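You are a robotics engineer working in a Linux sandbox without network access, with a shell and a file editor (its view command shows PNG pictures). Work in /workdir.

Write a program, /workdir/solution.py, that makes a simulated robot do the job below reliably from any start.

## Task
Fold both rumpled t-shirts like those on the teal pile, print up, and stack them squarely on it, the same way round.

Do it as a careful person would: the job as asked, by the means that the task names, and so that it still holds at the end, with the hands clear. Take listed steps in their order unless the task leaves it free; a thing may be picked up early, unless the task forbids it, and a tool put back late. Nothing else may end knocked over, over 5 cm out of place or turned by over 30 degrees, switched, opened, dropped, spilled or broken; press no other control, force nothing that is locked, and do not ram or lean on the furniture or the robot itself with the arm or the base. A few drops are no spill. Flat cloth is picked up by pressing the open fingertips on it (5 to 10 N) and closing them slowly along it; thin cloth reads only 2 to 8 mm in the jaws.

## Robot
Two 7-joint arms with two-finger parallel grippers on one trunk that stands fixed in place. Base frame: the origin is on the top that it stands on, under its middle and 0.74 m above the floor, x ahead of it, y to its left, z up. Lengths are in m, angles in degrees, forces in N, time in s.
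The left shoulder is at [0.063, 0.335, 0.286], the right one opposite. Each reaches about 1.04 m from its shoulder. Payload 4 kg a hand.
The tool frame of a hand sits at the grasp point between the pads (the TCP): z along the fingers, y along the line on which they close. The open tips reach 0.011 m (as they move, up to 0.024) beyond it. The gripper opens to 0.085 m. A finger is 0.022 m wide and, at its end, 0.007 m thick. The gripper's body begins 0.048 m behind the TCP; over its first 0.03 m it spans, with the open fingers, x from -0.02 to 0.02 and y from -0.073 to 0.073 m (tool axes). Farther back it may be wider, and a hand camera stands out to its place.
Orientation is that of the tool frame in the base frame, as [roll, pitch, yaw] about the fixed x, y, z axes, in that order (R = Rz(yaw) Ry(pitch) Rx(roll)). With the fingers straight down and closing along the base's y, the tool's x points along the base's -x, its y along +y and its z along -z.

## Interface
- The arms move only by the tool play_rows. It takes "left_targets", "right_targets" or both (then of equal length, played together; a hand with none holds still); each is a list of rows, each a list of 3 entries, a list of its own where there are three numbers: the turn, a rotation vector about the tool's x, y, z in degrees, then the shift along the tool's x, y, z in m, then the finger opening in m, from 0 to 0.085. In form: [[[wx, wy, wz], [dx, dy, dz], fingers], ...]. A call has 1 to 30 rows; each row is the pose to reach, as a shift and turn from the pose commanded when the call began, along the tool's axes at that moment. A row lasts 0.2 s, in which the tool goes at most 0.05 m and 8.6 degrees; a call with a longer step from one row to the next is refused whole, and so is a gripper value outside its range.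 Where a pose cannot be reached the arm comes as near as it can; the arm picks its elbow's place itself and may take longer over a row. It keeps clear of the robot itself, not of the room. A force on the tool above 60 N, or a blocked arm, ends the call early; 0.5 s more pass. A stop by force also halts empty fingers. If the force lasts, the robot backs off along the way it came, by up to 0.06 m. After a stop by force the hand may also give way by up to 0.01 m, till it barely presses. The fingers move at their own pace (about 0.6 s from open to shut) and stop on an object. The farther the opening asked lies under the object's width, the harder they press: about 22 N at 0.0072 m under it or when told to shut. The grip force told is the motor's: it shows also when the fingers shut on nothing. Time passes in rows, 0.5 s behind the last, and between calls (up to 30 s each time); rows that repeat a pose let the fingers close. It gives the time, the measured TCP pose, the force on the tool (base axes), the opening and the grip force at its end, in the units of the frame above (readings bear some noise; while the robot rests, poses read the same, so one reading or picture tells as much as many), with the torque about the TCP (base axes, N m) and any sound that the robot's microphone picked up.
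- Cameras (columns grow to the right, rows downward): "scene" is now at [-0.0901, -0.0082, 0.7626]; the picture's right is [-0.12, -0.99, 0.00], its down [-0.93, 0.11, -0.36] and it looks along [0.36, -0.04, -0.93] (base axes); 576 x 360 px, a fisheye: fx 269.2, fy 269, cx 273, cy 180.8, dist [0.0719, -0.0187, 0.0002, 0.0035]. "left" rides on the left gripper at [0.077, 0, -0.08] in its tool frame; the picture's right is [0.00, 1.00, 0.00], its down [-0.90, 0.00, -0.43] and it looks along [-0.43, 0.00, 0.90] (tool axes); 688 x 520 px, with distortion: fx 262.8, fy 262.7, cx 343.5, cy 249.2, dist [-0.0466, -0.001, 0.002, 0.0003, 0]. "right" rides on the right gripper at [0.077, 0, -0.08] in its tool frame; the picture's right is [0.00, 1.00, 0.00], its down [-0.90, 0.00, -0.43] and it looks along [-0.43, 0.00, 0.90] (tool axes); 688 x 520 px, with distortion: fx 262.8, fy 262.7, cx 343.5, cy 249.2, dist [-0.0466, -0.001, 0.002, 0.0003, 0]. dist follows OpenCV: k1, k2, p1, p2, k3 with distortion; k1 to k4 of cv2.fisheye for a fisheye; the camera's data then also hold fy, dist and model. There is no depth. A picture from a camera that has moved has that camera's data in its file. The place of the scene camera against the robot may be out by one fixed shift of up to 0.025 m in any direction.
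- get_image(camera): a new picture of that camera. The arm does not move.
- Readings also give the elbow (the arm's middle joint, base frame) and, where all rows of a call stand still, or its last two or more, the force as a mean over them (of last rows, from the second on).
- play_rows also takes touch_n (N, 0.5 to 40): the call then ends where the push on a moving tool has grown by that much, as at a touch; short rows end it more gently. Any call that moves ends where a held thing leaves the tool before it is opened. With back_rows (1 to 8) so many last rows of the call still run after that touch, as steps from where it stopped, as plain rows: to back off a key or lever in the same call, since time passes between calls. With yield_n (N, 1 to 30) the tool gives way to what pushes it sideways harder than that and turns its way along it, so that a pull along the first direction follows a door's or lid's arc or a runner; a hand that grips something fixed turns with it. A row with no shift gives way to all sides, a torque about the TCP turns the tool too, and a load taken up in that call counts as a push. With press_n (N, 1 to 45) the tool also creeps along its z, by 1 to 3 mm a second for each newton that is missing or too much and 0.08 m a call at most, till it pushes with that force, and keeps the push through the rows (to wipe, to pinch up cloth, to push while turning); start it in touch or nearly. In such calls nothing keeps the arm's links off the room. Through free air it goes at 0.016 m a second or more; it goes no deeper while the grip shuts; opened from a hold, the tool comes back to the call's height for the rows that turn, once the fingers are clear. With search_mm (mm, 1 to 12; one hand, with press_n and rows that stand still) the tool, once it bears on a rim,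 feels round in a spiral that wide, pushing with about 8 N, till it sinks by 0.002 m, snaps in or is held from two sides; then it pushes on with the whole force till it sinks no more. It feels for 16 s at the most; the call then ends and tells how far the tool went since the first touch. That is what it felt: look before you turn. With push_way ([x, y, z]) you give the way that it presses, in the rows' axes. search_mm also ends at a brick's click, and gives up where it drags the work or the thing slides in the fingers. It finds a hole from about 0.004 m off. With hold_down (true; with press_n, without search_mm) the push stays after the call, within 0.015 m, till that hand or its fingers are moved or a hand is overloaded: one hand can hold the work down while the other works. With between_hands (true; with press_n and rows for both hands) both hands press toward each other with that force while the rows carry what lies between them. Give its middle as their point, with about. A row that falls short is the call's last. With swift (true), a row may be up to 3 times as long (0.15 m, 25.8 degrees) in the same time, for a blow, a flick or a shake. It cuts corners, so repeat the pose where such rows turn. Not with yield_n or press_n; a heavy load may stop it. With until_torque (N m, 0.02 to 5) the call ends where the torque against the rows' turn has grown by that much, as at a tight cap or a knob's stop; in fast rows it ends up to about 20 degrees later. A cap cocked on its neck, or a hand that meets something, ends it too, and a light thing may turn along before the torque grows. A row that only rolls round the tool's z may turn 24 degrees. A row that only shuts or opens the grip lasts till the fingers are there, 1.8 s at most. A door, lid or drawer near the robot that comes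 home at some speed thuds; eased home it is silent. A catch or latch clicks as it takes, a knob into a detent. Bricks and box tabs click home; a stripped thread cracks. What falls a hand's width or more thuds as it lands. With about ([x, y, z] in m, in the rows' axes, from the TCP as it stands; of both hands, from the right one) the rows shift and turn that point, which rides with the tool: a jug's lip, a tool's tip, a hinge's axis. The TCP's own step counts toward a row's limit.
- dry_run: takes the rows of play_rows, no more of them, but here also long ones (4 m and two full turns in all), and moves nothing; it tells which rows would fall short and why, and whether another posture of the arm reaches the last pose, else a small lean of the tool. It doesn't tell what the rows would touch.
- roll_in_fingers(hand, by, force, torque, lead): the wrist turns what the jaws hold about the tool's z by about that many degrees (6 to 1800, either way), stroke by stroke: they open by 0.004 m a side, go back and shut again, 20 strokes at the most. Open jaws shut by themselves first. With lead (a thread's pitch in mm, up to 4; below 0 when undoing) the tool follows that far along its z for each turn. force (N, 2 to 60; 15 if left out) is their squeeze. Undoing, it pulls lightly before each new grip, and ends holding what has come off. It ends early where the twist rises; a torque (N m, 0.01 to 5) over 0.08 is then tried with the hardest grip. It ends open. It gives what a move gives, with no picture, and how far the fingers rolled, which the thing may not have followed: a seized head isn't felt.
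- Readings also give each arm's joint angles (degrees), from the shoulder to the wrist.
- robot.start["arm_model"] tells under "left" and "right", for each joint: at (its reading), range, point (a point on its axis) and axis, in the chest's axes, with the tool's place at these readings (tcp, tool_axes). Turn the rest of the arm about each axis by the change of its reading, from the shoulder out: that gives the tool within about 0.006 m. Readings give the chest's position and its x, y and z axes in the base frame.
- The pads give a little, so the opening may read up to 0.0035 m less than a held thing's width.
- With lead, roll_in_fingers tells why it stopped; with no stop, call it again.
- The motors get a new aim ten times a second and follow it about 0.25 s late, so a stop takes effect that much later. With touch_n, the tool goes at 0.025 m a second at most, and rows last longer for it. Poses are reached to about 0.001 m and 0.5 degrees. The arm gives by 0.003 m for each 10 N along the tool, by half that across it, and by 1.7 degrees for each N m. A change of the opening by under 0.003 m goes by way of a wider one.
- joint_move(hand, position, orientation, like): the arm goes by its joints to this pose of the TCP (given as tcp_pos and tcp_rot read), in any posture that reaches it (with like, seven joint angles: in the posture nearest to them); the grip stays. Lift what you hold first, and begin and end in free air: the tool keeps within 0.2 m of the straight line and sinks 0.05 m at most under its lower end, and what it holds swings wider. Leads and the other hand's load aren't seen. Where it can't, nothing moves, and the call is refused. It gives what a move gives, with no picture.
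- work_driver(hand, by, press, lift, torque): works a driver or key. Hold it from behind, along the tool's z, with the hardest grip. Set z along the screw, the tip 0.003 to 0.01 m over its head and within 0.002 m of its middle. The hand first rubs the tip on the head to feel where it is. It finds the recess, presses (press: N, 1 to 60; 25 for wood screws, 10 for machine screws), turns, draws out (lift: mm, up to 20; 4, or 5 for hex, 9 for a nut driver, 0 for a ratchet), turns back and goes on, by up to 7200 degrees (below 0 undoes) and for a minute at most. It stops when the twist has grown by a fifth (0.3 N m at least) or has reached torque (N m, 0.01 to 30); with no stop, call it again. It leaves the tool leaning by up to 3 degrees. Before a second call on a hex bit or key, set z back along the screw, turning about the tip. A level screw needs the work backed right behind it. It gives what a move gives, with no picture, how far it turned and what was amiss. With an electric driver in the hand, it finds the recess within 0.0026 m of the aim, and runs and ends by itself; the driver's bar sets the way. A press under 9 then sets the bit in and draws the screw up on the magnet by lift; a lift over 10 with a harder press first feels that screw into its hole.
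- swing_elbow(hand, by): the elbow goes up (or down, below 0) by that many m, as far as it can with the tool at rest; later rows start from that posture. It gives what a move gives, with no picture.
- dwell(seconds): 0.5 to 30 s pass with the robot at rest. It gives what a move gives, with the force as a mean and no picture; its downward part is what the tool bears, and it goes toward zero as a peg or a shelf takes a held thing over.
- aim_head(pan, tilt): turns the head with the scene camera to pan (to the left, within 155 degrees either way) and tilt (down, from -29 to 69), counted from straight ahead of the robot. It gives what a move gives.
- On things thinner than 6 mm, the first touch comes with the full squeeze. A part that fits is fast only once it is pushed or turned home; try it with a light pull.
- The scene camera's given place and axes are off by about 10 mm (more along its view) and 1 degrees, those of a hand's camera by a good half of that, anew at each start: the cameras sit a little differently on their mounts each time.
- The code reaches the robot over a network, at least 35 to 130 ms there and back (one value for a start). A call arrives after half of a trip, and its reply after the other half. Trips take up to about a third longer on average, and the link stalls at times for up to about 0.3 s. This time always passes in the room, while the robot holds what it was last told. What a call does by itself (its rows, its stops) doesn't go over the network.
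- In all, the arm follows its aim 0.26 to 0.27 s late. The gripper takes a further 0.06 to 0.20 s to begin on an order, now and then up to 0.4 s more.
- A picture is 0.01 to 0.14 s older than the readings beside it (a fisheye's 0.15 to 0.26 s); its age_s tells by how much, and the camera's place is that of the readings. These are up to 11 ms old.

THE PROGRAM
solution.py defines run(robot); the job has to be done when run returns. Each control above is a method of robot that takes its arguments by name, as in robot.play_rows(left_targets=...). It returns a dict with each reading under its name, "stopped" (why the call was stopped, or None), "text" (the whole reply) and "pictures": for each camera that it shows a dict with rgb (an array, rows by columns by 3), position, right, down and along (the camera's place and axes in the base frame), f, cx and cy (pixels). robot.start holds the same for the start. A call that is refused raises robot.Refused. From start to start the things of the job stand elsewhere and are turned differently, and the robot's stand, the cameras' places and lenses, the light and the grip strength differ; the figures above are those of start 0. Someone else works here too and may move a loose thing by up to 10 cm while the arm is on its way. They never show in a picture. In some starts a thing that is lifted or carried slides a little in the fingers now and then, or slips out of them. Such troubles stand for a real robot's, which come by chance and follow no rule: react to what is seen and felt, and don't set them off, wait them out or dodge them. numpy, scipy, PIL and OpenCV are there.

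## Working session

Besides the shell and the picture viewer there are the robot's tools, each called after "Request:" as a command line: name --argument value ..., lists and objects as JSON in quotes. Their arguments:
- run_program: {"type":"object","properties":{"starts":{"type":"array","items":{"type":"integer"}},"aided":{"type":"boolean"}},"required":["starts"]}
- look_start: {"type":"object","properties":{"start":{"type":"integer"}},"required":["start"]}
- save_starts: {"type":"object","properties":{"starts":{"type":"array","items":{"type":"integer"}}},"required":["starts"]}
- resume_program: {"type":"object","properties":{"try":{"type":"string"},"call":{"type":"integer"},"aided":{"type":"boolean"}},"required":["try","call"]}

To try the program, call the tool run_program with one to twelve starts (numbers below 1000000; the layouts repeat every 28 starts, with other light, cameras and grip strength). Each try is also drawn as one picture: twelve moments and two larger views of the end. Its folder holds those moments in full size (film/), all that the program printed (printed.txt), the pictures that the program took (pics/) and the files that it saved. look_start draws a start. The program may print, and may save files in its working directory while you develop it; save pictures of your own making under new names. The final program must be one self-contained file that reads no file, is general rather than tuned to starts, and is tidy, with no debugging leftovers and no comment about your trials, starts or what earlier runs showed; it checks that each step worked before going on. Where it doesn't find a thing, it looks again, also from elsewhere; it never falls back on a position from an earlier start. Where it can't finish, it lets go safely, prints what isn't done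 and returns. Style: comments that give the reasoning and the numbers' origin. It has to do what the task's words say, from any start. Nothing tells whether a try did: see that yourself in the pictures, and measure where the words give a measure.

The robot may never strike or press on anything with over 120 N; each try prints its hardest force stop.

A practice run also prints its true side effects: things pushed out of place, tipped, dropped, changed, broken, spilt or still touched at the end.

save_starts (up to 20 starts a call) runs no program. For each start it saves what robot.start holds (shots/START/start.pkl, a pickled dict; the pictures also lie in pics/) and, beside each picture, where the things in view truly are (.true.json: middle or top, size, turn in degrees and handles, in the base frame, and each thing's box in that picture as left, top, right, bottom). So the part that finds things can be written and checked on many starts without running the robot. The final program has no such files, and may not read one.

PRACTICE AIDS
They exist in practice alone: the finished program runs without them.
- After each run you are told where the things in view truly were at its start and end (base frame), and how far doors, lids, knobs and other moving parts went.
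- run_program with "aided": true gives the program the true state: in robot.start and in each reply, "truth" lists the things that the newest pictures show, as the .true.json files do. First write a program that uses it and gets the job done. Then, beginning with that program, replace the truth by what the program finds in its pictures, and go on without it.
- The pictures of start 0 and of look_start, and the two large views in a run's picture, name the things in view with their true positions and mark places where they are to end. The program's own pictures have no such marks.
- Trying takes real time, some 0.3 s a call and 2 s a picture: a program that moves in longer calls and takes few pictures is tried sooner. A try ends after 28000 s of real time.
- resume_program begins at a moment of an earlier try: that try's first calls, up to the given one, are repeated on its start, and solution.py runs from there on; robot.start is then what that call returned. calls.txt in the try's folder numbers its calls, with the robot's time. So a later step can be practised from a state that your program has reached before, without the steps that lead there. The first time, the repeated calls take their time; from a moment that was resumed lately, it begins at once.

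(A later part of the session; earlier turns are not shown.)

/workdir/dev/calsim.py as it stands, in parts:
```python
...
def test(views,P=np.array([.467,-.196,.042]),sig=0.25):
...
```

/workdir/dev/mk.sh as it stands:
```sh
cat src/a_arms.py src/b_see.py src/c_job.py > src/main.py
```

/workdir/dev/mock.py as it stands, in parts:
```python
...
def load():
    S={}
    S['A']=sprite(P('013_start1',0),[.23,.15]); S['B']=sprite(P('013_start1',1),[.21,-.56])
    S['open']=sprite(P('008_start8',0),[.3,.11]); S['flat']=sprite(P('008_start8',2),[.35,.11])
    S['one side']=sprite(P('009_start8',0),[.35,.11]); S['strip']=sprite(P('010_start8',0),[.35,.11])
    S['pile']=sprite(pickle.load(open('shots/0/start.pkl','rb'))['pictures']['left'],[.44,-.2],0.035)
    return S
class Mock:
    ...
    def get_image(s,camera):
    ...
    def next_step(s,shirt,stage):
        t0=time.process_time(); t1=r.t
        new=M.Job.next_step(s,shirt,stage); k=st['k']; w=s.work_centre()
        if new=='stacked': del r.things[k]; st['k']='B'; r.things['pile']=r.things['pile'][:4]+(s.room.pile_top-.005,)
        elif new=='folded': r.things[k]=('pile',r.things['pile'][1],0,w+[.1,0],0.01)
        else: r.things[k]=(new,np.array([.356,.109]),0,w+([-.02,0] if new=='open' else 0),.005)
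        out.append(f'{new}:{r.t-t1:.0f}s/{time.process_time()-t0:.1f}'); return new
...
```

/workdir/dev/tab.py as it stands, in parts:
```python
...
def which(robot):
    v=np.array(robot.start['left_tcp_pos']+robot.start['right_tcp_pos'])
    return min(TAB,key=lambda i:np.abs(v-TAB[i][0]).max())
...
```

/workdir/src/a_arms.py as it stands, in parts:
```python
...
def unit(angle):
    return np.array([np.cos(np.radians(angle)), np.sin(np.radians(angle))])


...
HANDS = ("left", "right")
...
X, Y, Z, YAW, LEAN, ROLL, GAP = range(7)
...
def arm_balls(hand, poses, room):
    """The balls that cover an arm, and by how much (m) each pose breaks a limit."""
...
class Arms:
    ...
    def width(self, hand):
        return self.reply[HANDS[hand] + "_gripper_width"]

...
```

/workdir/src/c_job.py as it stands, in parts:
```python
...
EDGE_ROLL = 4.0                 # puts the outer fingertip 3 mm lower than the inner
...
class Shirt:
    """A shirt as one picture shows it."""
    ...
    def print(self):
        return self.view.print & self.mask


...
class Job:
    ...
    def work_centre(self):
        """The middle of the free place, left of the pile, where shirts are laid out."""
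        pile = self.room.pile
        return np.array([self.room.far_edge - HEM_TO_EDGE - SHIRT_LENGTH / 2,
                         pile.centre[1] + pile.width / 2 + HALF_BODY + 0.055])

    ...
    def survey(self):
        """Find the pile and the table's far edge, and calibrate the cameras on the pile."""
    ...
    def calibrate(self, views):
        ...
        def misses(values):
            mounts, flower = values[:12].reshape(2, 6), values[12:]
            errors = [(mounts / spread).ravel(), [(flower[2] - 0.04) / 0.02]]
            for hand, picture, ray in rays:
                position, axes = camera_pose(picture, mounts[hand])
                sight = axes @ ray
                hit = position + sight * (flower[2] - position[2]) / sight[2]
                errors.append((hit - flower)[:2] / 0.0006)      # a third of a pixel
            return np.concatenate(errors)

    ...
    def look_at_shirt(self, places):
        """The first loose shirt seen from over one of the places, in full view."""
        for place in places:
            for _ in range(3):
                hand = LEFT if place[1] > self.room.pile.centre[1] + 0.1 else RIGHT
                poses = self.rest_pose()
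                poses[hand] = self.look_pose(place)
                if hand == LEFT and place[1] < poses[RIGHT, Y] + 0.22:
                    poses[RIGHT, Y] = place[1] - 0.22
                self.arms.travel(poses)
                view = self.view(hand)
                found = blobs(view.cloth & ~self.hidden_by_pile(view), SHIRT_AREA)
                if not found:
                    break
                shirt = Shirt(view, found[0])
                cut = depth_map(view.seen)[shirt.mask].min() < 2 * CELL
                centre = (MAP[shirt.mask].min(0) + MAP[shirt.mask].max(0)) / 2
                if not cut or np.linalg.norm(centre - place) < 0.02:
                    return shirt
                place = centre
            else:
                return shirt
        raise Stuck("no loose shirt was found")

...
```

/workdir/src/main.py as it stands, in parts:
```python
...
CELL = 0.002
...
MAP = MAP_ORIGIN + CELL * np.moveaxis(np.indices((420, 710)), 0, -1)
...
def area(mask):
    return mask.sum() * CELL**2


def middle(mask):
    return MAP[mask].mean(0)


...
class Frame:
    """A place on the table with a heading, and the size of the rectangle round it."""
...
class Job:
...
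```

```bash
cd /workdir && sed -i '/^test(/d' dev/calsim.py && cat >> dev/calsim.py <<'E'
c=np.array([.443,-.196])
def V(o,h,y,l): return [*(c+o),h,y,l]
base=[[.36,.1,.4,180,10]]
test(base+[V((0,.1),.3,265,-10),V((-.07,.08),.16,180,0),V((-.02,.02),.3,110,20)])
test(base+[V((0,.1),.3,265,-10),V((-.07,.12),.14,180,0),V((-.12,.02),.16,105,15)])
test(base+[V((0,.1),.3,265,-10),V((-.05,.14),.12,180,0),V((-.14,.03),.14,100,10)])
test(base+[V((0,.1),.3,265,-10),V((-.05,.14),.12,180,0),V((-.14,.03),.14,100,10),V((-.02,.02),.3,110,20)])
E
python3 dev/calsim.py; cat > dev/t1.py <<'E'
import sys; sys.path[:0]=['dev','src']
import mock, main as M, numpy as np
np.set_printoptions(precision=3,suppress=True,linewidth=200)
S=mock.load(); r=mock.Mock(0,S); j=M.Job(r); j.survey()
r.things['A']=('pile',r.things['pile'][1],0,j.work_centre()+[.1,0],0.01)
pl=M.plan_leans
def spy(st,room,**k):
    p=pl(st,room,**k)
    if not p.fits and abs(p.path[0,0,3]-270)<20 and abs(p.path[0,1,3]-90)<20:
        ex=np.array([M.arm_balls(h,p.path[:,h],room)[1] for h in (0,1)]).T
        print(np.hstack([p.path[:,0,:6],p.path[:,1,:6],ex]))
    return p
M.plan_leans=spy
try: j.next_step(j.look_at_shirt([j.work_centre()]),'folded')
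except M.Setback as e: print(e)
E
python3 dev/t1.py
```

```text
[1.6 1.9 1.3 2.1] P [0.5 1.4 4.9] [[518, 146], [365, 218], [452, 98], [319, 226]]
[1.3 2.  1.4 1.9] P [0.7 1.2 4.3] [[518, 146], [365, 218], [523, 96], [192, 190]]
[1.3 2.1 1.5 2. ] P [0.6 1.1 4.1] [[518, 146], [365, 218], [565, 129], [144, 176]]
[1.  1.7 1.3 1.6] P [0.4 0.9 3.2] [[518, 146], [365, 218], [565, 129], [144, 176], [319, 226]]
the cloth is out of reach
```

```bash
cd /workdir && sed -i 's/if not p.fits and abs.*/if not p.fits:/' dev/t1.py && sed -i 's/print(np.hstack(\[p.path\[:,0,:6\],p.path\[:,1,:6\],ex\]))/print(p.excess);print(np.hstack([p.path[:,0,:6],p.path[:,1,:6],ex])[::3])/' dev/t1.py && python3 dev/t1.py | head -60
```

```text
0.053703104756453186
[[  0.293  -0.534   0.055  90.955  40.      4.      0.281  -0.654   0.055  90.955   0.      4.      0.      0.   ]
 [  0.283  -0.534   0.027  90.955  40.      2.667   0.271  -0.654   0.027  90.955   0.      2.667   0.      0.   ]
 [  0.237  -0.535   0.109  90.955  35.      0.      0.225  -0.655   0.109  90.955  10.      0.      0.      0.   ]
 [  0.159  -0.536   0.196  90.955  35.      0.      0.148  -0.656   0.196  90.955  20.      0.      0.      0.   ]
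 [  0.08   -0.537   0.284  90.955  50.      0.      0.069  -0.657   0.284  90.955  30.      0.      0.      0.   ]
 [  0.05   -0.505   0.343  91.015  55.      0.      0.038  -0.625   0.343  91.015  40.      0.      0.      0.   ]
 [  0.116  -0.406   0.343  91.193  40.      0.      0.105  -0.526   0.343  91.193  20.      0.      0.      0.   ]
 [  0.182  -0.306   0.343  91.371  25.      0.      0.172  -0.427   0.343  91.371   5.      0.      0.      0.   ]
 [  0.248  -0.207   0.343  91.549  10.      0.      0.238  -0.327   0.343  91.549 -10.      0.      0.      0.   ]
 [  0.293  -0.141   0.322  91.667  10.      0.      0.283  -0.261   0.322  91.667 -10.      0.      0.      0.   ]
 [  0.359  -0.139   0.269  91.667  10.      0.      0.349  -0.259   0.269  91.667 -10.      0.      0.      0.   ]
 [  0.409  -0.137   0.227  91.667  10.      0.      0.399  -0.258   0.227  91.667 -10.      0.      0.      0.   ]
 [  0.458  -0.136   0.177  91.667  10.      0.      0.448  -0.256   0.177  91.667 -10.      0.      0.      0.   ]
 [  0.508  -0.134   0.116  91.667  10.      0.      0.498  -0.255   0.116  91.667 -10.      0.      0.      0.   ]
 [  0.558  -0.133   0.05   91.667  10.      0.      0.548  -0.253   0.05   91.667 -10.      0.      0.      0.   ]]
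0.1664910253388872
[[  0.293  -0.534   0.055  90.955  40.      4.      0.281  -0.654   0.055 270.955   5.     -4.      0.      0.   ]
 [  0.283  -0.534   0.027  90.955  40.      2.667   0.271  -0.654   0.027 270.955   5.     -2.667   0.      0.   ]
 [  0.237  -0.535   0.109  90.955  45.      0.      0.225  -0.655   0.109 270.955 -10.      0.      0.      0.   ]
 [  0.159  -0.536   0.196  90.955  45.      0.      0.148  -0.656   0.196 270.955 -25.      0.      0.004   0.019]
 [  0.08   -0.537   0.284  90.955  45.      0.      0.069  -0.657   0.284 270.955  -5.      0.      0.      0.09 ]
 [  0.05   -0.505   0.343  91.015  55.      0.      0.038  -0.625   0.343 271.015  -5.      0.      0.      0.11 ]
 [  0.116  -0.406   0.343  91.193  55.      0.      0.105  -0.526   0.343 271.193 -25.      0.      0.003   0.   ]
 [  0.182  -0.306   0.343  91.371  40.      0.      0.172  -0.427   0.343 271.371   0.      0.      0.      0.   ]
 [  0.248  -0.207   0.343  91.549  30.      0.      0.238  -0.327   0.343 271.549  15.      0.      0.      0.   ]
 [  0.293  -0.141   0.322  91.667  25.      0.      0.283  -0.261   0.322 271.667  20.      0.      0.      0.   ]
 [  0.359  -0.139   0.269  91.667  25.      0.      0.349  -0.259   0.269 271.667  20.      0.      0.      0.   ]
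 [  0.409  -0.137   0.227  91.667  25.      0.      0.399  -0.258   0.227 271.667  20.      0.      0.      0.   ]
 [  0.458  -0.136   0.177  91.667  25.      0.      0.448  -0.256   0.177 271.667  20.      0.      0.      0.   ]
 [  0.508  -0.134   0.116  91.667  25.      0.      0.498  -0.255   0.116 271.667  20.      0.      0.      0.   ]
 [  0.558  -0.133   0.05   91.667  25.      0.      0.548  -0.253   0.05  271.667  20.      0.      0.      0.   ]]
the cloth is out of reach
```

```bash
cd /workdir && python3 - <<'E'
p='src/c_job.py'; s=open(p).read()
s=s.replace("shirt = Shirt(view, found[0])","shirt = Shirt(view, min(found, key=lambda blob: np.linalg.norm(middle(blob) - place)))")
s=s.replace("[(flower[2] - 0.04) / 0.02]","[(flower[2] - 0.04) / 0.006]")
open(p,'w').write(s)
E
sh dev/mk.sh; (python3 dev/mock.py "[0,9]" v > /tmp/m1 2>&1 & python3 dev/mock.py "[5,24]" v > /tmp/m2 2>&1; wait); cat /tmp/m1 /tmp/m2 | cut -c1-360 | uniq
```

```text
    [[0.292, 0.27, 193.241, -5.0, 0.0], [0.34, 0.066, 193.241, 0.0, 0.0]]
    [[0.398, 0.236, 193.103, 0.0, 0.0], [0.452, 0.004, 193.103, 0.0, 0.0]]
    [[0.281, -0.044, 178.856, 0.0, 0.0], [0.553, -0.017, 178.856, 10.0, 0.0]]
    [[0.559, 0.197, 179.098, 10.0, 0.0], [0.298, 0.252, 179.098, 0.0, 0.0]]
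    [[0.207, 0.145, 257.743, 10.0, 4.0], [0.208, 0.027, 107.743, -10.0, -4.0]]
    [[0.546, 0.153, 272.419, -5.0, -4.0], [0.546, 0.033, 92.419, 0.0, 4.0]]
    [[0.262, -0.478, 89.053, 25.0, 0.0], [0.258, -0.72, 179.053, 0.0, 0.0]]
    [[0.398, 0.236, 193.103, 0.0, 0.0], [0.452, 0.004, 193.103, 0.0, 0.0]]
    [[0.281, -0.044, 179.183, 0.0, 0.0], [0.554, -0.016, 179.183, 10.0, 0.0]]
    [[0.559, 0.198, 179.279, 10.0, 0.0], [0.298, 0.252, 179.279, 0.0, 0.0]]
    [[0.207, 0.145, 257.751, 10.0, 4.0], [0.208, 0.027, 107.751, -10.0, -4.0]]
    [[0.546, 0.153, 272.416, -5.0, -4.0], [0.546, 0.033, 92.416, 0.0, 4.0]]
0 t=228 survey 21s e=[-0.2  0.1] top=0.039 edge=0.628 0.186x0.173 h=2.0 open:16s/1.1 flat:17s/1.0 one side:10s/1.0 strip:11s/0.9 folded:12s/1.0 stacked:15s/2.0 open:23s/1.4 flat:17s/0.8 one side:10s/1.0 strip:11s/1.0 folded:12s/0.9 stacked:15s/2.0
    [[0.184, 0.332, 208.523, -30.0, 0.0], [0.284, 0.148, 208.523, 0.0, 0.0]]
    [[0.35, 0.234, 192.74, 0.0, 0.0], [0.402, 0.004, 192.74, 0.0, 0.0]]
    [[0.232, -0.042, 178.706, 0.0, 0.0], [0.502, -0.017, 178.706, 10.0, 0.0]]
    [[0.509, 0.197, 179.54, 10.0, 0.0], [0.25, 0.252, 179.54, -5.0, 0.0]]
    [[0.159, 0.145, 77.502, -15.0, -4.0], [0.161, 0.027, 107.502, -20.0, -4.0]]
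    [[0.496, 0.152, 272.106, -5.0, -4.0], [0.496, 0.032, 92.106, 0.0, 4.0]]
    [[0.242, -0.484, 83.4, 25.0, 0.0], [0.214, -0.726, 173.4, 0.0, 0.0]]
    [[0.35, 0.234, 192.74, 0.0, 0.0], [0.402, 0.004, 192.74, 0.0, 0.0]]
    [[0.232, -0.042, 178.769, 0.0, 0.0], [0.502, -0.017, 178.769, 10.0, 0.0]]
    [[0.51, 0.196, 178.964, 15.0, 0.0], [0.25, 0.251, 178.964, 0.0, 0.0]]
    [[0.159, 0.145, 77.424, -15.0, -4.0], [0.161, 0.028, 107.424, -20.0, -4.0]]
    [[0.496, 0.152, 272.023, -5.0, -4.0], [0.496, 0.032, 92.023, 0.0, 4.0]]
9 t=232 survey 21s e=[-0.4 -1.7] top=0.033 edge=0.578 0.190x0.176 h=1.9 open:17s/0.9 flat:17s/1.1 one side:10s/1.0 strip:11s/1.0 folded:12s/1.0 stacked:15s/1.9 open:23s/1.4 flat:17s/1.1 one side:10s/0.8 strip:11s/0.9 folded:12s/1.0 stacked:15s/1.9
    [[0.214, 0.328, 207.784, -20.0, 0.0], [0.312, 0.142, 207.784, 0.0, 0.0]]
    [[0.398, 0.288, 193.684, 0.0, 0.0], [0.454, 0.058, 193.684, 0.0, 0.0]]
    [[0.281, 0.008, 178.655, 0.0, 0.0], [0.553, 0.034, 178.655, 10.0, 0.0]]
    [[0.56, 0.249, 179.304, 15.0, 0.0], [0.298, 0.304, 179.304, 0.0, 0.0]]
    [[0.207, 0.199, 257.364, 20.0, 4.0], [0.208, 0.08, 107.364, -20.0, -4.0]]
    [[0.547, 0.203, 271.487, -5.0, -4.0], [0.546, 0.083, 91.487, 0.0, 4.0]]
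    [[0.204, -0.374, 109.466, 10.0, 0.0], [0.286, -0.606, 199.466, 5.0, 0.0]]
    [[0.398, 0.288, 193.684, 0.0, 0.0], [0.454, 0.058, 193.684, 0.0, 0.0]]
    [[0.282, 0.008, 178.777, 0.0, 0.0], [0.553, 0.034, 178.777, 10.0, 0.0]]
    [[0.559, 0.249, 179.581, 10.0, 0.0], [0.298, 0.304, 179.581, 0.0, 0.0]]
    [[0.207, 0.198, 257.381, 20.0, 4.0], [0.208, 0.08, 107.381, -20.0, -4.0]]
    [[0.547, 0.203, 271.308, -5.0, -4.0], [0.546, 0.083, 91.308, 0.0, 4.0]]
5 t=227 survey 21s e=[-1.   0.8] top=0.040 edge=0.628 0.188x0.174 h=1.2 open:17s/1.2 flat:17s/0.9 one side:10s/1.0 strip:11s/1.0 folded:12s/1.0 stacked:15s/2.0 open:22s/2.4 flat:17s/0.8 one side:10s/0.9 strip:11s/0.9 folded:12s/1.0 stacked:15s/1.9
    [[0.194, 0.35, 222.678, -25.0, 0.0], [0.336, 0.196, 222.678, 0.0, 0.0]]
    [[0.396, 0.238, 193.57, 0.0, 0.0], [0.452, 0.006, 193.57, 0.0, 0.0]]
    [[0.28, -0.043, 179.041, 0.0, 0.0], [0.553, -0.017, 179.041, 10.0, 0.0]]
    [[0.559, 0.199, 179.08, 10.0, 0.0], [0.298, 0.252, 179.08, 0.0, 0.0]]
    [[0.207, 0.147, 257.506, 10.0, 4.0], [0.208, 0.028, 107.506, -10.0, -4.0]]
    [[0.545, 0.154, 271.791, -5.0, -4.0], [0.546, 0.034, 91.791, 0.0, 4.0]]
    [[0.268, -0.478, 99.767, 25.0, 0.0], [0.31, -0.722, 189.767, 0.0, 0.0]]
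    [[0.396, 0.238, 193.57, 0.0, 0.0], [0.452, 0.006, 193.57, 0.0, 0.0]]
    [[0.285, -0.041, 179.538, 0.0, 0.0], [0.555, -0.015, 179.538, 10.0, 0.0]]
    [[0.559, 0.199, 179.115, 15.0, 0.0], [0.298, 0.253, 179.115, 0.0, 0.0]]
    [[0.207, 0.147, 257.703, 10.0, 4.0], [0.208, 0.028, 107.703, -10.0, -4.0]]
    [[0.545, 0.154, 271.743, -5.0, -4.0], [0.546, 0.034, 91.743, 0.0, 4.0]]
24 t=230 survey 21s e=[-0.9 -0.1] top=0.039 edge=0.628 0.188x0.175 h=3.0 open:17s/1.1 flat:17s/0.9 one side:10s/1.1 strip:11s/1.0 folded:12s/1.1 stacked:15s/1.9 open:23s/2.7 flat:17s/0.7 one side:10s/0.8 strip:11s/0.9 folded:12s/1.0 stacked:15s/1.6
```

```bash
cd /workdir && cat > dev/foot.py <<'E'


# ===================== development only =====================
import time, pickle, traceback
_T0=time.time()
def _log(*a):
    with open('log.txt','a') as f: print(*a,file=f)
def print_(*a): _log('PRINT',*a)
class _Spy:
    def __init__(s,r): s.r=r; s.start=r.start; s.Refused=r.Refused; s.n=0; s.t=0
    def __getattr__(s,name):
        f=getattr(s.r,name)
        def g(**k):
            s.n+=1; r=f(**k); s.t=r.get('t',s.t)
            if name=='get_image': return r
            if name=='dry_run': _log(f' #{s.n} dry',r['text'][:200].replace('\n',' | ')); return r
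            o=f" #{s.n} t={r['t']} real={time.time()-_T0:.0f} "+' '.join(f'{a}={v}' for a,v in k.items() if 'targets' not in a)
            for h in HANDS:
                if h+'_targets' in k or name!='play_rows':
                    o+=f" |{h[0]}{len(k.get(h+'_targets',[]))} {np.round(r[h+'_tcp_pos'],3).tolist()} F{r[h+'_wrist_force']} w={r[h+'_gripper_width']*1000:.1f} g={r[h+'_finger_force']:.0f} j{np.round(r[h+'_joint angles']).astype(int).tolist()}".replace(', ',' ')
            for l in r['text'].split('\n'):
                if not any(l.startswith(k) for k in ('t:','left_','right_','chest','head','left joints','right joints')): o+='\n     !! '+l[:220]
            _log(o); return r
        return g
_S={'n':0,'img':None,'name':None}
def _pt(p): return (int(round((MAP[0,-1,1]-p[1])/CELL)),int(round((MAP[-1,0,0]-p[0])/CELL)))
def _save(view,name):
    _S['n']+=1; _S['img']=np.ascontiguousarray(view.rgb[::-1,::-1,::-1]); _S['name']=f"v{_S['n']:02d}_{name}.png"; cv2.imwrite(_S['name'],_S['img'])
def _scene(job,name):
    _S['n']+=1; cv2.imwrite(f"s{_S['n']:02d}_{name}.jpg",job.robot.get_image(camera='scene')['pictures']['scene']['rgb'][:,:,::-1])
class _Done(Exception): pass
_Job=Job
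class Job(_Job):
    steps=0; stage=''
    def view(s,*a,**k): s.lastview=_Job.view(s,*a,**k); return s.lastview
    def survey(s):
        if DEV.get('state'):
            st=DEV['state']; s.mounts=np.array(st[0]); s.room.far_edge,s.room.pile_top=st[1:3]; s.room.pile=Frame(np.array(st[3][:2]),*st[3][2:]); s.model=Frame(np.array(st[4][:2]),*st[4][2:]); s.stacked=st[5]; return
        _Job.survey(s); _log('SURVEY',s.room,np.round(s.mounts,4).tolist())
    def state(s):
        f=lambda p:[round(float(v),4) for v in (*p.centre,p.heading,p.length,p.width)]
        return [np.round(s.mounts,5).tolist(),round(float(s.room.far_edge),4),round(float(s.room.pile_top),4),f(s.room.pile),f(s.model),s.stacked]
    def look_at_pile(s,*a,**k):
        keep=_S['img'],_S['name']
        try: r=_Job.look_at_pile(s,*a,**k); _log('PILE',s.room.pile,r); return r
        finally: _save(s.lastview,'pile'); _S['img'],_S['name']=keep
    def next_step(s,shirt,stage):
        s.stage=stage; _save(shirt.view,stage.replace(' ','')); _log(f"STEP {stage} {_S['name']} call={s.robot.n} t={s.robot.t} area={area(shirt.mask):.3f} print={area(shirt.print):.4f} STATE={s.state()}")
        s.steps+=1
        if s.steps>DEV.get('steps',99) or DEV.get('stop')==(s.stacked,stage): raise _Done()
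        return _Job.next_step(s,shirt,stage)
    def pinch(s,down,hands):
        for h in hands:
            d=unit(down[h,YAW]+90)*down[h,GAP]/2; e=unit(down[h,YAW])*0.011
            for k in (1,-1): cv2.line(_S['img'],_pt(down[h,:2]+k*d+e),_pt(down[h,:2]+k*d-e),(0,0,255) if h else (0,255,255),1)
        cv2.imwrite(_S['name'],_S['img']); _Job.pinch(s,down,hands)
        _log('PINCH',s.stage,np.round(down[hands][:,[0,1,3,4,5]],3).tolist(),'w',[round(1000*s.arms.width(h),1) for h in hands])
    def stretch(s,*a):
        r=_Job.stretch(s,*a); _log('SPAN',round(r,3))
        if DEV.get('scene'): _scene(s,'hang')
        return r
    def let_go(s,*a,**k):
        if DEV.get('scene') and s.stage in ('strip','folded'): _scene(s,'letgo')
        return _Job.let_go(s,*a,**k)
    def do_shirt(s,*a,**k):
        st=DEV.pop('stage',None)
        if s.stacked>=2: return
        return _Job.do_shirt(s,st) if st else _Job.do_shirt(s,*a,**k)
_fit=fit_frame
def fit_frame(mask,guess,outline,sized=False):
    f,d=_fit(mask,guess,outline,sized); _log('FIT',np.round([*f.centre,f.heading,f.length,f.width],3).tolist(),'mean',np.round(1000*d.reshape(4,-1).mean(1),1).tolist(),'abs',np.round(1000*abs(d).reshape(4,-1).mean(1),1).tolist()); return f,d
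_run=run
def run(robot):
    global print
    real=print
    def print(*a,**k):
        if 'file' in k: return real(*a,**k)
        _log('PRINT',*a); real(*a)
    setup(robot)
    try: _run(_Spy(robot))
    except _Done: pass
    except Exception: _log(traceback.format_exc()); raise
E
sed -i 's/^def print_.*$//; s/^    global print$/    global print\n    import builtins/; s/^    real=print$/    real=builtins.print/' dev/foot.py
cat > dev/exp.py <<'E'
DEV={'steps':9,'stop':(1,'flat'),'scene':True}
def setup(robot):
    i=which(robot); g=globals()
    g['EDGE_ROLL']=4.0 if i%2==0 else 0.0
    _log('start',i,'roll',EDGE_ROLL)
E
cat > dev/mk.sh <<'E'
cat src/a_arms.py src/b_see.py src/c_job.py > src/main.py
cat src/main.py dev/foot.py dev/tab.py dev/exp.py > solution.py
E
sh dev/mk.sh; mkdir -p /tmp/mk && cd /tmp/mk && rm -f * && python3 - <<'E'
import sys; sys.path[:0]=['/workdir/dev','/workdir/src','/workdir']
import os; os.chdir('/workdir')
import mock; S=mock.load(); r=mock.Mock(0,S); os.chdir('/tmp/mk')
import solution; solution.DEV.update(steps=2,scene=False); solution.run(r); print(open('log.txt').read()[-1500:]); print(os.listdir('.'))
E
```

```text
0 0 0 0 0]
     !! 
 #28 t=45.3 real=7  |l3 [0.358 0.209 0.029] F[0 0 0] w=40.0 g=0 j[0 0 0 0 0 0 0] |r3 [0.344 0.065 0.029] F[0 0 0] w=40.0 g=0 j[0 0 0 0 0 0 0]
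     !! 
 #29 t=47.7 real=7 press_n=7.0 |l9 [0.358 0.209 0.029] F[0 0 0] w=3.5 g=0 j[0 0 0 0 0 0 0] |r9 [0.344 0.065 0.029] F[0 0 0] w=3.5 g=0 j[0 0 0 0 0 0 0]
     !! 
PINCH open [[0.362, 0.208, 171.193, 10.0, 0.0], [0.34, 0.066, 171.193, -10.0, 0.0]] w [3.5, 3.5]
 #30 t=50.9 real=7  |l13 [0.246 0.176 0.474] F[0 0 0] w=3.5 g=0 j[0 0 0 0 0 0 0] |r13 [0.25 0.006 0.474] F[0 0 0] w=3.5 g=0 j[0 0 0 0 0 0 0]
     !! 
 #31 t=52.3 real=7 touch_n=1.5 |l15 [0.246 0.196 0.474] F[0 0 0] w=3.5 g=0 j[0 0 0 0 0 0 0] |r15 [0.25 -0.014 0.474] F[0 0 0] w=3.5 g=0 j[0 0 0 0 0 0 0]
     !! 
SPAN 0.204
 #32 t=56.5 real=7  |l18 [0.556 0.193 0.034] F[0 0 0] w=3.5 g=0 j[0 0 0 0 0 0 0] |r18 [0.556 -0.011 0.034] F[0 0 0] w=3.5 g=0 j[0 0 0 0 0 0 0]
     !! 
 #33 t=57.9 real=7  |l4 [0.556 0.193 0.084] F[0 0 0] w=40.0 g=0 j[0 0 0 0 0 0 0] |r4 [0.556 -0.011 0.084] F[0 0 0] w=40.0 g=0 j[0 0 0 0 0 0 0]
     !! 
 #34 t=60.9 real=7  |l12 [0.326 0.091 0.444] F[0 0 0] w=85.0 g=0 j[0 0 0 0 0 0 0] |r12 [0.391 -0.196 0.294] F[0 0 0] w=85.0 g=0 j[0 0 0 0 0 0 0]
     !! 
STEP flat v04_flat.png call=35 t=61.0 area=0.059 print=0.0016 STATE=[[[5e-05, -0.00038, 0.00155, -0.00023, -0.00225, 0.00143], [0.00309, 0.00366, -0.00152, -0.0045, -0.00153, -0.00147]], 0.628, 0.0386, [0.4428, -0.1959, 1.9803, 0.1864, 0.1731], [0.4428, -0.1959, 1.9803, 0.1864, 0.1731], 0]

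['v01_pile.png', 'v04_flat.png', 'log.txt', 'v02_rumpled.png', 'v03_open.png']
```

Request:
run_program --starts '[0,1,2,5,8,9,17,24]'

```text
start 0: the program ran to its end; ended at 65 s after 41 calls; force stops 0; side effects: none; picture: runs/014_start0/film.png
truly, at the start (base frame, m): teal t-shirt middle [0.218, 0.154, 0.009]; teal t-shirt middle [0.155, -0.59, 0.009]; folded teal t-shirt middle [0.443, -0.196, 0.03], turned -89.0 degrees; folded teal t-shirt middle [0.45, -0.202, 0.01], turned -91.0 degrees
truly, at the end (base frame, m): teal t-shirt middle [0.218, 0.154, 0.009]; teal t-shirt middle [0.155, -0.59, 0.009]; folded teal t-shirt middle [0.443, -0.196, 0.03], turned -89.0 degrees; folded teal t-shirt middle [0.45, -0.202, 0.01], turned -91.0 degrees
Setback: an arm fell short of its goal.
Setback: an arm fell short of its goal.
Setback: an arm fell short of its goal.
Setback: an arm fell short of its goal.
Setback: an arm fell short of its goal.
Setback: an arm fell short of its goal.
Setback: an arm fell short of its goal.
Setback: an arm fell short of its goal.
Setback: an arm fell short of its goal.

start 1: the program ran to its end; ended at 79 s after 42 calls; force stops 0; side effects: none; picture: runs/014_start1/film.png
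truly, at the start (base frame, m): teal t-shirt middle [0.234, 0.151, 0.009]; teal t-shirt middle [0.213, -0.562, 0.009]; folded teal t-shirt middle [0.443, -0.196, 0.03], turned -89.0 degrees; folded teal t-shirt middle [0.45, -0.202, 0.01], turned -91.0 degrees
truly, at the end (base frame, m): teal t-shirt middle [0.234, 0.151, 0.009]; teal t-shirt middle [0.213, -0.562, 0.009]; folded teal t-shirt middle [0.443, -0.196, 0.03], turned -89.0 degrees; folded teal t-shirt middle [0.45, -0.202, 0.01], turned -91.0 degrees
Setback: an arm fell short of its goal.
Setback: an arm fell short of its goal.
Setback: an arm fell short of its goal.
Setback: an arm fell short of its goal.
Setback: an arm fell short of its goal.
Setback: an arm fell short of its goal.
Setback: an arm fell short of its goal.
Setback: an arm fell short of its goal.
Setback: an arm fell short of its goal.

start 2: the program ran to its end; ended at 203 s after 97 calls; force stops 0; side effects: none; picture: runs/014_start2/film.png
truly, at the start (base frame, m): teal t-shirt middle [0.246, 0.122, 0.009]; teal t-shirt middle [0.145, -0.534, 0.009]; folded teal t-shirt middle [0.443, -0.196, 0.03], turned -89.0 degrees; folded teal t-shirt middle [0.45, -0.202, 0.01], turned -91.0 degrees
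truly, at the end (base frame, m): teal t-shirt middle [0.391, -0.161, 0.047]; teal t-shirt middle [0.387, 0.089, 0.006]; folded teal t-shirt middle [0.446, -0.196, 0.03], turned -89.0 degrees; folded teal t-shirt middle [0.453, -0.202, 0.01], turned -91.0 degrees

start 5: the program ran to its end; ended at 109 s after 54 calls; force stops 0; side effects: none; picture: runs/014_start5/film.png
truly, at the start (base frame, m): teal t-shirt middle [0.172, 0.197, 0.009]; teal t-shirt middle [0.147, -0.52, 0.009]; folded teal t-shirt middle [0.443, -0.146, 0.03], turned -89.0 degrees; folded teal t-shirt middle [0.45, -0.152, 0.01], turned -91.0 degrees
truly, at the end (base frame, m): teal t-shirt middle [0.26, 0.178, 0.007]; teal t-shirt middle [0.147, -0.52, 0.009]; folded teal t-shirt middle [0.443, -0.146, 0.03], turned -89.0 degrees; folded teal t-shirt middle [0.45, -0.152, 0.01], turned -91.0 degrees
Setback: there is no clear way for the hands.
Setback: there is no clear way for the hands.
Setback: there is no clear way for the hands.
Setback: there is no clear way for the hands.
Setback: there is no clear way for the hands.
Setback: there is no clear way for the hands.

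start 8: the program ran to its end; ended at 76 s after 40 calls; force stops 0; side effects: none; picture: runs/014_start8/film.png
truly, at the start (base frame, m): teal t-shirt middle [0.248, 0.141, 0.009]; teal t-shirt middle [0.207, -0.59, 0.009]; folded teal t-shirt middle [0.443, -0.196, 0.03], turned -89.0 degrees; folded teal t-shirt middle [0.45, -0.202, 0.01], turned -91.0 degrees
truly, at the end (base frame, m): teal t-shirt middle [0.248, 0.141, 0.009]; teal t-shirt middle [0.207, -0.59, 0.009]; folded teal t-shirt middle [0.443, -0.196, 0.03], turned -89.0 degrees; folded teal t-shirt middle [0.45, -0.202, 0.01], turned -91.0 degrees
Setback: an arm fell short of its goal.
Setback: an arm fell short of its goal.
Setback: an arm fell short of its goal.
Setback: an arm fell short of its goal.
Setback: an arm fell short of its goal.
Setback: an arm fell short of its goal.
Setback: an arm fell short of its goal.
Setback: an arm fell short of its goal.
Setback: an arm fell short of its goal.

start 9: the program ran to its end; ended at 224 s after 114 calls; force stops 0; side effects: none; picture: runs/014_start9/film.png
truly, at the start (base frame, m): teal t-shirt middle [0.143, 0.201, 0.009]; teal t-shirt middle [0.124, -0.584, 0.009]; folded teal t-shirt middle [0.393, -0.196, 0.03], turned -89.0 degrees; folded teal t-shirt middle [0.4, -0.202, 0.01], turned -91.0 degrees
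truly, at the end (base frame, m): teal t-shirt middle [0.33, 0.089, 0.01]; teal t-shirt middle [0.124, -0.584, 0.009]; folded teal t-shirt middle [0.393, -0.196, 0.03], turned -89.0 degrees; folded teal t-shirt middle [0.4, -0.202, 0.01], turned -91.0 degrees
Setback: a hand holds no cloth.

start 17: the program ran to its end; ended at 73 s after 40 calls; force stops 0; side effects: none; picture: runs/014_start17/film.png
truly, at the start (base frame, m): teal t-shirt middle [0.244, 0.206, 0.009]; teal t-shirt middle [0.249, -0.577, 0.009]; folded teal t-shirt middle [0.443, -0.196, 0.03], turned -89.0 degrees; folded teal t-shirt middle [0.45, -0.202, 0.01], turned -91.0 degrees
truly, at the end (base frame, m): teal t-shirt middle [0.244, 0.206, 0.009]; teal t-shirt middle [0.249, -0.577, 0.009]; folded teal t-shirt middle [0.443, -0.196, 0.03], turned -89.0 degrees; folded teal t-shirt middle [0.45, -0.202, 0.01], turned -91.0 degrees
Setback: an arm fell short of its goal.
Setback: an arm fell short of its goal.
Setback: an arm fell short of its goal.
Setback: an arm fell short of its goal.
Setback: an arm fell short of its goal.
Setback: an arm fell short of its goal.
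Setback: an arm fell short of its goal.
Setback: an arm fell short of its goal.
Setback: an arm fell short of its goal.

start 24: the program ran to its end; ended at 76 s after 43 calls; force stops 0; side effects: none; picture: runs/014_start24/film.png
truly, at the start (base frame, m): teal t-shirt middle [0.187, 0.213, 0.009]; teal t-shirt middle [0.184, -0.611, 0.009]; folded teal t-shirt middle [0.443, -0.196, 0.03], turned -89.0 degrees; folded teal t-shirt middle [0.45, -0.202, 0.01], turned -91.0 degrees
truly, at the end (base frame, m): teal t-shirt middle [0.187, 0.213, 0.009]; teal t-shirt middle [0.184, -0.611, 0.009]; folded teal t-shirt middle [0.443, -0.196, 0.03], turned -89.0 degrees; folded teal t-shirt middle [0.45, -0.202, 0.01], turned -91.0 degrees
Setback: an arm fell short of its goal.
Setback: an arm fell short of its goal.
Setback: an arm fell short of its goal.
Setback: an arm fell short of its goal.
Setback: an arm fell short of its goal.
Setback: an arm fell short of its goal.
Setback: an arm fell short of its goal.
Setback: an arm fell short of its goal.
Setback: an arm fell short of its goal.
```

```bash
cd /workdir; head -40 runs/014_start0/log.txt | cut -c1-330; grep -h '!!' runs/014_*/log.txt | cut -c1-200 | sort | uniq -c | sort -rn | head -30
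```

```text
start 0 roll 4.0
 #1 t=6.5 real=13  |l29 [0.354 0.101 0.424] F[0.3 -0.3 -0.5] w=85.2 g=0 j[32 3 -12 83 7 87 -44] |r29 [0.356 -0.35 0.425] F[0.6 0.1 0.1] w=85.5 g=0 j[74 -23 49 95 21 91 -24]
FIT [0.441, -0.191, -0.886, 0.185, 0.173] mean [-0.4000000059604645, -0.699999988079071, 0.800000011920929, -0.5] abs [2.0999999046325684, 1.899999976158142, 2.799999952316284, 2.200000047683716]
 #4 t=11.3 real=33  |l15 [0.441 -0.086 0.323] F[0.4 0.6 0.0] w=85.2 g=0 j[44 31 1 63 -8 81 -127] |r15 [0.331 -0.541 0.325] F[-0.6 0.1 -0.2] w=85.5 g=0 j[77 -34 78 100 33 89 -2]
 #6 t=14.9 real=44  |l13 [0.37 -0.11 0.183] F[-0.2 0.9 -0.1] w=85.2 g=0 j[46 38 -16 77 10 66 -62] |r13 [0.331 -0.541 0.325] F[0.6 0.7 0.2] w=85.5 g=0 j[77 -34 78 100 33 89 -2]
 #8 t=18.7 real=54  |l14 [0.418 -0.163 0.322] F[0.1 0.4 0.2] w=85.2 g=0 j[31 32 -36 70 16 64 6] |r14 [0.331 -0.541 0.325] F[-0.4 -0.3 -1.0] w=85.5 g=0 j[77 -34 78 100 33 89 -2]
 #10 t=22.3 real=61  |l12 [0.326 0.096 0.444] F[0.0 -0.3 0.2] w=85.2 g=0 j[27 4 -19 78 5 95 -45] |r12 [0.389 -0.192 0.292] F[-0.4 0.4 0.6] w=85.5 g=0 j[135 -13 100 106 17 68 -39]
FIT [0.441, -0.197, 0.085, 0.185, 0.167] mean [-0.30000001192092896, -0.20000000298023224, 0.5, 0.20000000298023224] abs [2.5999999046325684, 1.7000000476837158, 2.200000047683716, 1.2999999523162842]
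PILE Frame(centre=array([ 0.44092527, -0.19655025]), heading=np.float64(0.08512378696429779), length=np.float64(0.184820450239043), width=np.float64(0.16742450821528151)) 0.0019588033
SURVEY Room(far_edge=np.float64(0.63), pile=Frame(centre=array([ 0.44092527, -0.19655025]), heading=np.float64(0.08512378696429779), length=np.float64(0.184820450239043), width=np.float64(0.16742450821528151)), pile_top=np.float64(0.04257580473849775)) [[-0.0006, 0.0057, 0.0002, -0.0073, 0.0047, -0.003], [0.0025, 0.0013, 0.0048,
 #13 t=24.2 real=70  |l1 [0.327 0.086 0.444] F[0.2 0.0 -0.9] w=85.2 g=0 j[28 5 -20 77 5 95 -46] |r1 [0.39 -0.197 0.293] F[0.2 0.9 0.6] w=85.5 g=0 j[133 -13 99 106 16 68 -38]
STEP rumpled v02_rumpled.png call=14 t=24.2 area=0.060 print=0.0016 STATE=[[[-0.00059, 0.00571, 0.00015, -0.00732, 0.00474, -0.00299], [0.00249, 0.00131, 0.00482, 0.00205, 0.00923, 0.01054]], 0.63, 0.0426, [0.4409, -0.1966, 0.0851, 0.1848, 0.1674], [0.4409, -0.1966, 0.0851, 0.1848, 0.1674], 0]
 #15 t=27.1 real=78  |l11 [0.3 0.211 0.242] F[1.1 -0.7 0.8] w=55.5 g=0 j[15 0 -11 120 0 61 -35] |r11 [0.357 -0.033 0.198] F[-0.7 -0.4 0.1] w=55.7 g=0 j[175 -52 90 103 53 82 -87]
     !! right hand out of reach, approached as far as the arm can: row 6 (row 6: joint 1 at its end (1 is at the shoulder); short by 0.011 m and 1.0 degrees)
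PRINT Setback: an arm fell short of its goal.
 #16 t=28.9 real=82  |l6 [0.329 0.086 0.449] F[-0.4 -0.4 -0.8] w=85.5 g=0 j[27 5 -20 75 5 96 -46] |r6 [0.385 -0.194 0.295] F[0.1 0.2 0.0] w=85.1 g=0 j[142 -45 69 106 47 91 -78]
STEP rumpled v03_rumpled.png call=17 t=28.9 area=0.060 print=0.0016 STATE=[[[-0.00059, 0.00571, 0.00015, -0.00732, 0.00474, -0.00299], [0.00249, 0.00131, 0.00482, 0.00205, 0.00923, 0.01054]], 0.63, 0.0426, [0.4409, -0.1966, 0.0851, 0.1848, 0.1674], [0.4409, -0.1966, 0.0851, 0.1848, 0.1674], 0]
 #18 t=31.5 real=91  |l11 [0.301 0.209 0.244] F[-0.3 0.3 -0.5] w=55.2 g=0 j[15 0 -11 120 0 61 -35] |r11 [0.357 -0.034 0.201] F[-0.7 0.0 -0.3] w=55.6 g=0 j[175 -51 92 102 52 81 -86]
     !! right hand out of reach, approached as far as the arm can: row 6 (row 6: joint 1 at its end (1 is at the shoulder); short by 0.014 m and 1.0 degrees)
PRINT Setback: an arm fell short of its goal.
 #19 t=33.4 real=95  |l6 [0.327 0.089 0.44] F[0.5 -0.4 -0.6] w=85.5 g=0 j[27 5 -20 78 6 94 -46] |r6 [0.39 -0.198 0.294] F[-0.8 0.1 -0.6] w=84.6 g=0 j[141 -44 71 106 46 90 -76]
STEP rumpled v04_rumpled.png call=20 t=33.4 area=0.060 print=0.0017 STATE=[[[-0.00059, 0.00571, 0.00015, -0.00732, 0.00474, -0.00299], [0.00249, 0.00131, 0.00482, 0.00205, 0.00923, 0.01054]], 0.63, 0.0426, [0.4409, -0.1966, 0.0851, 0.1848, 0.1674], [0.4409, -0.1966, 0.0851, 0.1848, 0.1674], 0]
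 #21 t=35.9 real=105  |l11 [0.302 0.205 0.245] F[0.7 -0.3 0.8] w=55.0 g=0 j[15 0 -12 119 0 61 -36] |r11 [0.356 -0.033 0.201] F[0.4 -0.3 0.4] w=55.6 g=0 j[175 -52 91 103 52 81 -86]
     !! right hand out of reach, approached as far as the arm can: row 6 (row 6: joint 1 at its end (1 is at the shoulder); short by 0.012 m and 1.0 degrees)
PRINT Setback: an arm fell short of its goal.
 #22 t=37.9 real=112  |l6 [0.326 0.089 0.445] F[0.0 0.5 -0.1] w=85.2 g=0 j[27 5 -20 77 5 95 -46] |r6 [0.389 -0.199 0.295] F[-0.5 0.8 0.2] w=85.3 g=0 j[141 -45 70 106 46 91 -77]
STEP rumpled v05_rumpled.png call=23 t=37.9 area=0.060 print=0.0016 STATE=[[[-0.00059, 0.00571, 0.00015, -0.00732, 0.00474, -0.00299], [0.00249, 0.00131, 0.00482, 0.00205, 0.00923, 0.01054]], 0.63, 0.0426, [0.4409, -0.1966, 0.0851, 0.1848, 0.1674], [0.4409, -0.1966, 0.0851, 0.1848, 0.1674], 0]
 #24 t=40.5 real=121  |l11 [0.304 0.211 0.245] F[-0.5 -0.6 1.1] w=55.2 g=0 j[14 0 -11 119 0 61 -34] |r11 [0.36 -0.034 0.199] F[0.0 1.4 -0.5] w=55.5 g=0 j[175 -51 92 102 52 81 -86]
     !! right hand out of reach, approached as far as the arm can: row 6 (row 6: joint 1 at its end (1 is at the shoulder); short by 0.016 m and 1.0 degrees)
PRINT Setback: an arm fell short of its goal.
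 #25 t=42.4 real=124  |l6 [0.325 0.087 0.441] F[-0.1 -0.5 -0.1] w=85.1 g=0 j[27 5 -21 78 6 94 -47] |r6 [0.392 -0.196 0.293] F[-0.1 -0.1 -0.6] w=85.1 g=0 j[141 -43 72 106 46 89 -75]
STEP rumpled v06_rumpled.png call=26 t=42.4 area=0.060 print=0.0016 STATE=[[[-0.00059, 0.00571, 0.00015, -0.00732, 0.00474, -0.00299], [0.00249, 0.00131, 0.00482, 0.00205, 0.00923, 0.01054]], 0.63, 0.0426, [0.4409, -0.1966, 0.0851, 0.1848, 0.1674], [0.4409, -0.1966, 0.0851, 0.1848, 0.1674], 0]
 #27 t=44.9 real=133  |l11 [0.301 0.208 0.245] F[-0.2 0.0 0.5] w=54.6 g=0 j[14 0 -12 119 0 61 -35] |r11 [0.354 -0.035 0.198] F[-0.1 1.0 -0.3] w=55.2 g=0 j[176 -50 93 103 52 80 -85]
     !! right hand out of reach, approached as far as the arm can: row 6 (row 6: joint 1 at its end (1 is at the shoulder); short by 0.01 m and 0.0 degrees)
PRINT Setback: an arm fell short of its goal.
 #28 t=46.7 real=136  |l6 [0.33 0.086 0.444] F[0.3 0.2 0.5] w=85.4 g=0 j[26 5 -21 76 6 95 -46] |r6 [0.388 -0.197 0.295] F[-0.2 0.2 0.3] w=85.1 g=0 j[141 -43 71 106 46 89 -76]
STEP rumpled v07_rumpled.png call=29 t=46.7 area=0.060 print=0.0016 STATE=[[[-0.00059, 0.00571, 0.00015, -0.00732, 0.00474, -0.00299], [0.00249, 0.00131, 0.00482, 0.00205, 0.00923, 0.01054]], 0.63, 0.0426, [0.4409, -0.1966, 0.0851, 0.1848, 0.1674], [0.4409, -0.1966, 0.0851, 0.1848, 0.1674], 0]
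 #30 t=49.3 real=145  |l11 [0.307 0.212 0.244] F[-0.3 -0.4 0.7] w=55.9 g=0 j[14 0 -12 119 0 61 -34] |r11 [0.356 -0.033 0.203] F[-0.5 -0.2 0.2] w=55.2 g=0 j[175 -49 94 102 50 79 -84]
     !! right hand out of reach, approached as far as the arm can: row 6 (row 6: joint 1 at its end (1 is at the shoulder); short by 0.016 m and 1.0 degrees)
PRINT Setback: an arm fell short of its goal.
      4      !! stopped in row 6 (left hand): the force on the tool changed by as much as was asked; the commanded pose now lies on the row's line, as far along as the tool got
      4      !! stopped in row 4 (left hand): the force on the tool changed by as much as was asked; the commanded pose now lies on the row's line, as far along as the tool got
      3      !! stopped in row 5 (left hand): the force on the tool changed by as much as was asked; the commanded pose now lies on the row's line, as far along as the tool got
      3      !! right hand out of reach, approached as far as the arm can: row 9 (row 9: joint 1 at its end (1 is at the shoulder); short by 0.029 m and 7.0 degrees)
      3      !! right hand out of reach, approached as far as the arm can: row 6 (row 6: joint 1 at its end (1 is at the shoulder); short by 0.012 m and 1.0 degrees)
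      3      !! right hand out of reach, approached as far as the arm can: row 5 (row 5: joint 1 at its end (1 is at the shoulder); short by 0.018 m and 2.0 degrees)
      3      !! right hand out of reach, approached as far as the arm can: row 5 (row 5: joint 1 at its end (1 is at the shoulder); short by 0.015 m and 2.0 degrees)
      3      !! right hand out of reach, approached as far as the arm can: row 5 (row 5: joint 1 at its end (1 is at the shoulder); short by 0.007 m and 1.0 degrees)
      2      !! right hand out of reach, approached as far as the arm can: row 9 (row 9: joint 1 at its end (1 is at the shoulder); short by 0.028 m and 6.0 degrees)
      2      !! right hand out of reach, approached as far as the arm can: row 7 (row 7: joint 1 at its end (1 is at the shoulder); short by 0.033 m and 1.0 degrees)
      2      !! right hand out of reach, approached as far as the arm can: row 6 (row 6: joint 1 at its end (1 is at the shoulder); short by 0.016 m and 1.0 degrees)
      2      !! right hand out of reach, approached as far as the arm can: row 5 (row 5: joint 1 at its end (1 is at the shoulder); short by 0.02 m and 2.0 degrees)
      2      !! right hand out of reach, approached as far as the arm can: row 5 (row 5: joint 1 at its end (1 is at the shoulder); short by 0.011 m and 1.0 degrees)
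      2      !! right hand out of reach, approached as far as the arm can: row 5 (row 5: joint 1 at its end (1 is at the shoulder); short by 0.009 m and 1.0 degrees)
      1      !! stopped in row 7 (right hand): the force on the tool changed by as much as was asked; the commanded pose now lies on the row's line, as far along as the tool got
      1      !! right hand out of reach, approached as far as the arm can: row 9 (row 9: joint 1 at its end (1 is at the shoulder); short by 0.03 m and 7.0 degrees)
      1      !! right hand out of reach, approached as far as the arm can: row 9 (row 9: joint 1 at its end (1 is at the shoulder); short by 0.029 m and 6.0 degrees)
      1      !! right hand out of reach, approached as far as the arm can: row 9 (row 9: joint 1 at its end (1 is at the shoulder); short by 0.026 m and 6.0 degrees)
      1      !! right hand out of reach, approached as far as the arm can: row 9 (row 9: joint 1 at its end (1 is at the shoulder); short by 0.024 m and 5.0 degrees)
      1      !! right hand out of reach, approached as far as the arm can: row 7 (row 7: joint 1 at its end (1 is at the shoulder); short by 0.034 m and 1.0 degrees)
      1      !! right hand out of reach, approached as far as the arm can: row 7 (row 7: joint 1 at its end (1 is at the shoulder); short by 0.033 m and 2.0 degrees)
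      1      !! right hand out of reach, approached as far as the arm can: row 7 (row 7: joint 1 at its end (1 is at the shoulder); short by 0.032 m and 1.0 degrees)
      1      !! right hand out of reach, approached as far as the arm can: row 7 (row 7: joint 1 at its end (1 is at the shoulder); short by 0.029 m and 1.0 degrees)
      1      !! right hand out of reach, approached as far as the arm can: row 6 (row 6: joint 1 at its end (1 is at the shoulder); short by 0.015 m and 1.0 degrees)
      1      !! right hand out of reach, approached as far as the arm can: row 6 (row 6: joint 1 at its end (1 is at the shoulder); short by 0.014 m and 1.0 degrees)
      1      !! right hand out of reach, approached as far as the arm can: row 6 (row 6: joint 1 at its end (1 is at the shoulder); short by 0.011 m and 1.0 degrees)
      1      !! right hand out of reach, approached as far as the arm can: row 6 (row 6: joint 1 at its end (1 is at the shoulder); short by 0.01 m and 0.0 degrees)
      1      !! right hand out of reach, approached as far as the arm can: row 6 (row 6: joint 1 at its end (1 is at the shoulder); short by 0.005 m and 0.0 degrees)
      1      !! right hand out of reach, approached as far as the arm can: row 6 (row 6: joint 1 at its end (1 is at the shoulder); short by 0.003 m and 0.0 degrees)
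      1      !! right hand out of reach, approached as far as the arm can: row 5 (row 5: joint 1 at its end (1 is at the shoulder); short by 0.017 m and 2.0 degrees)
```

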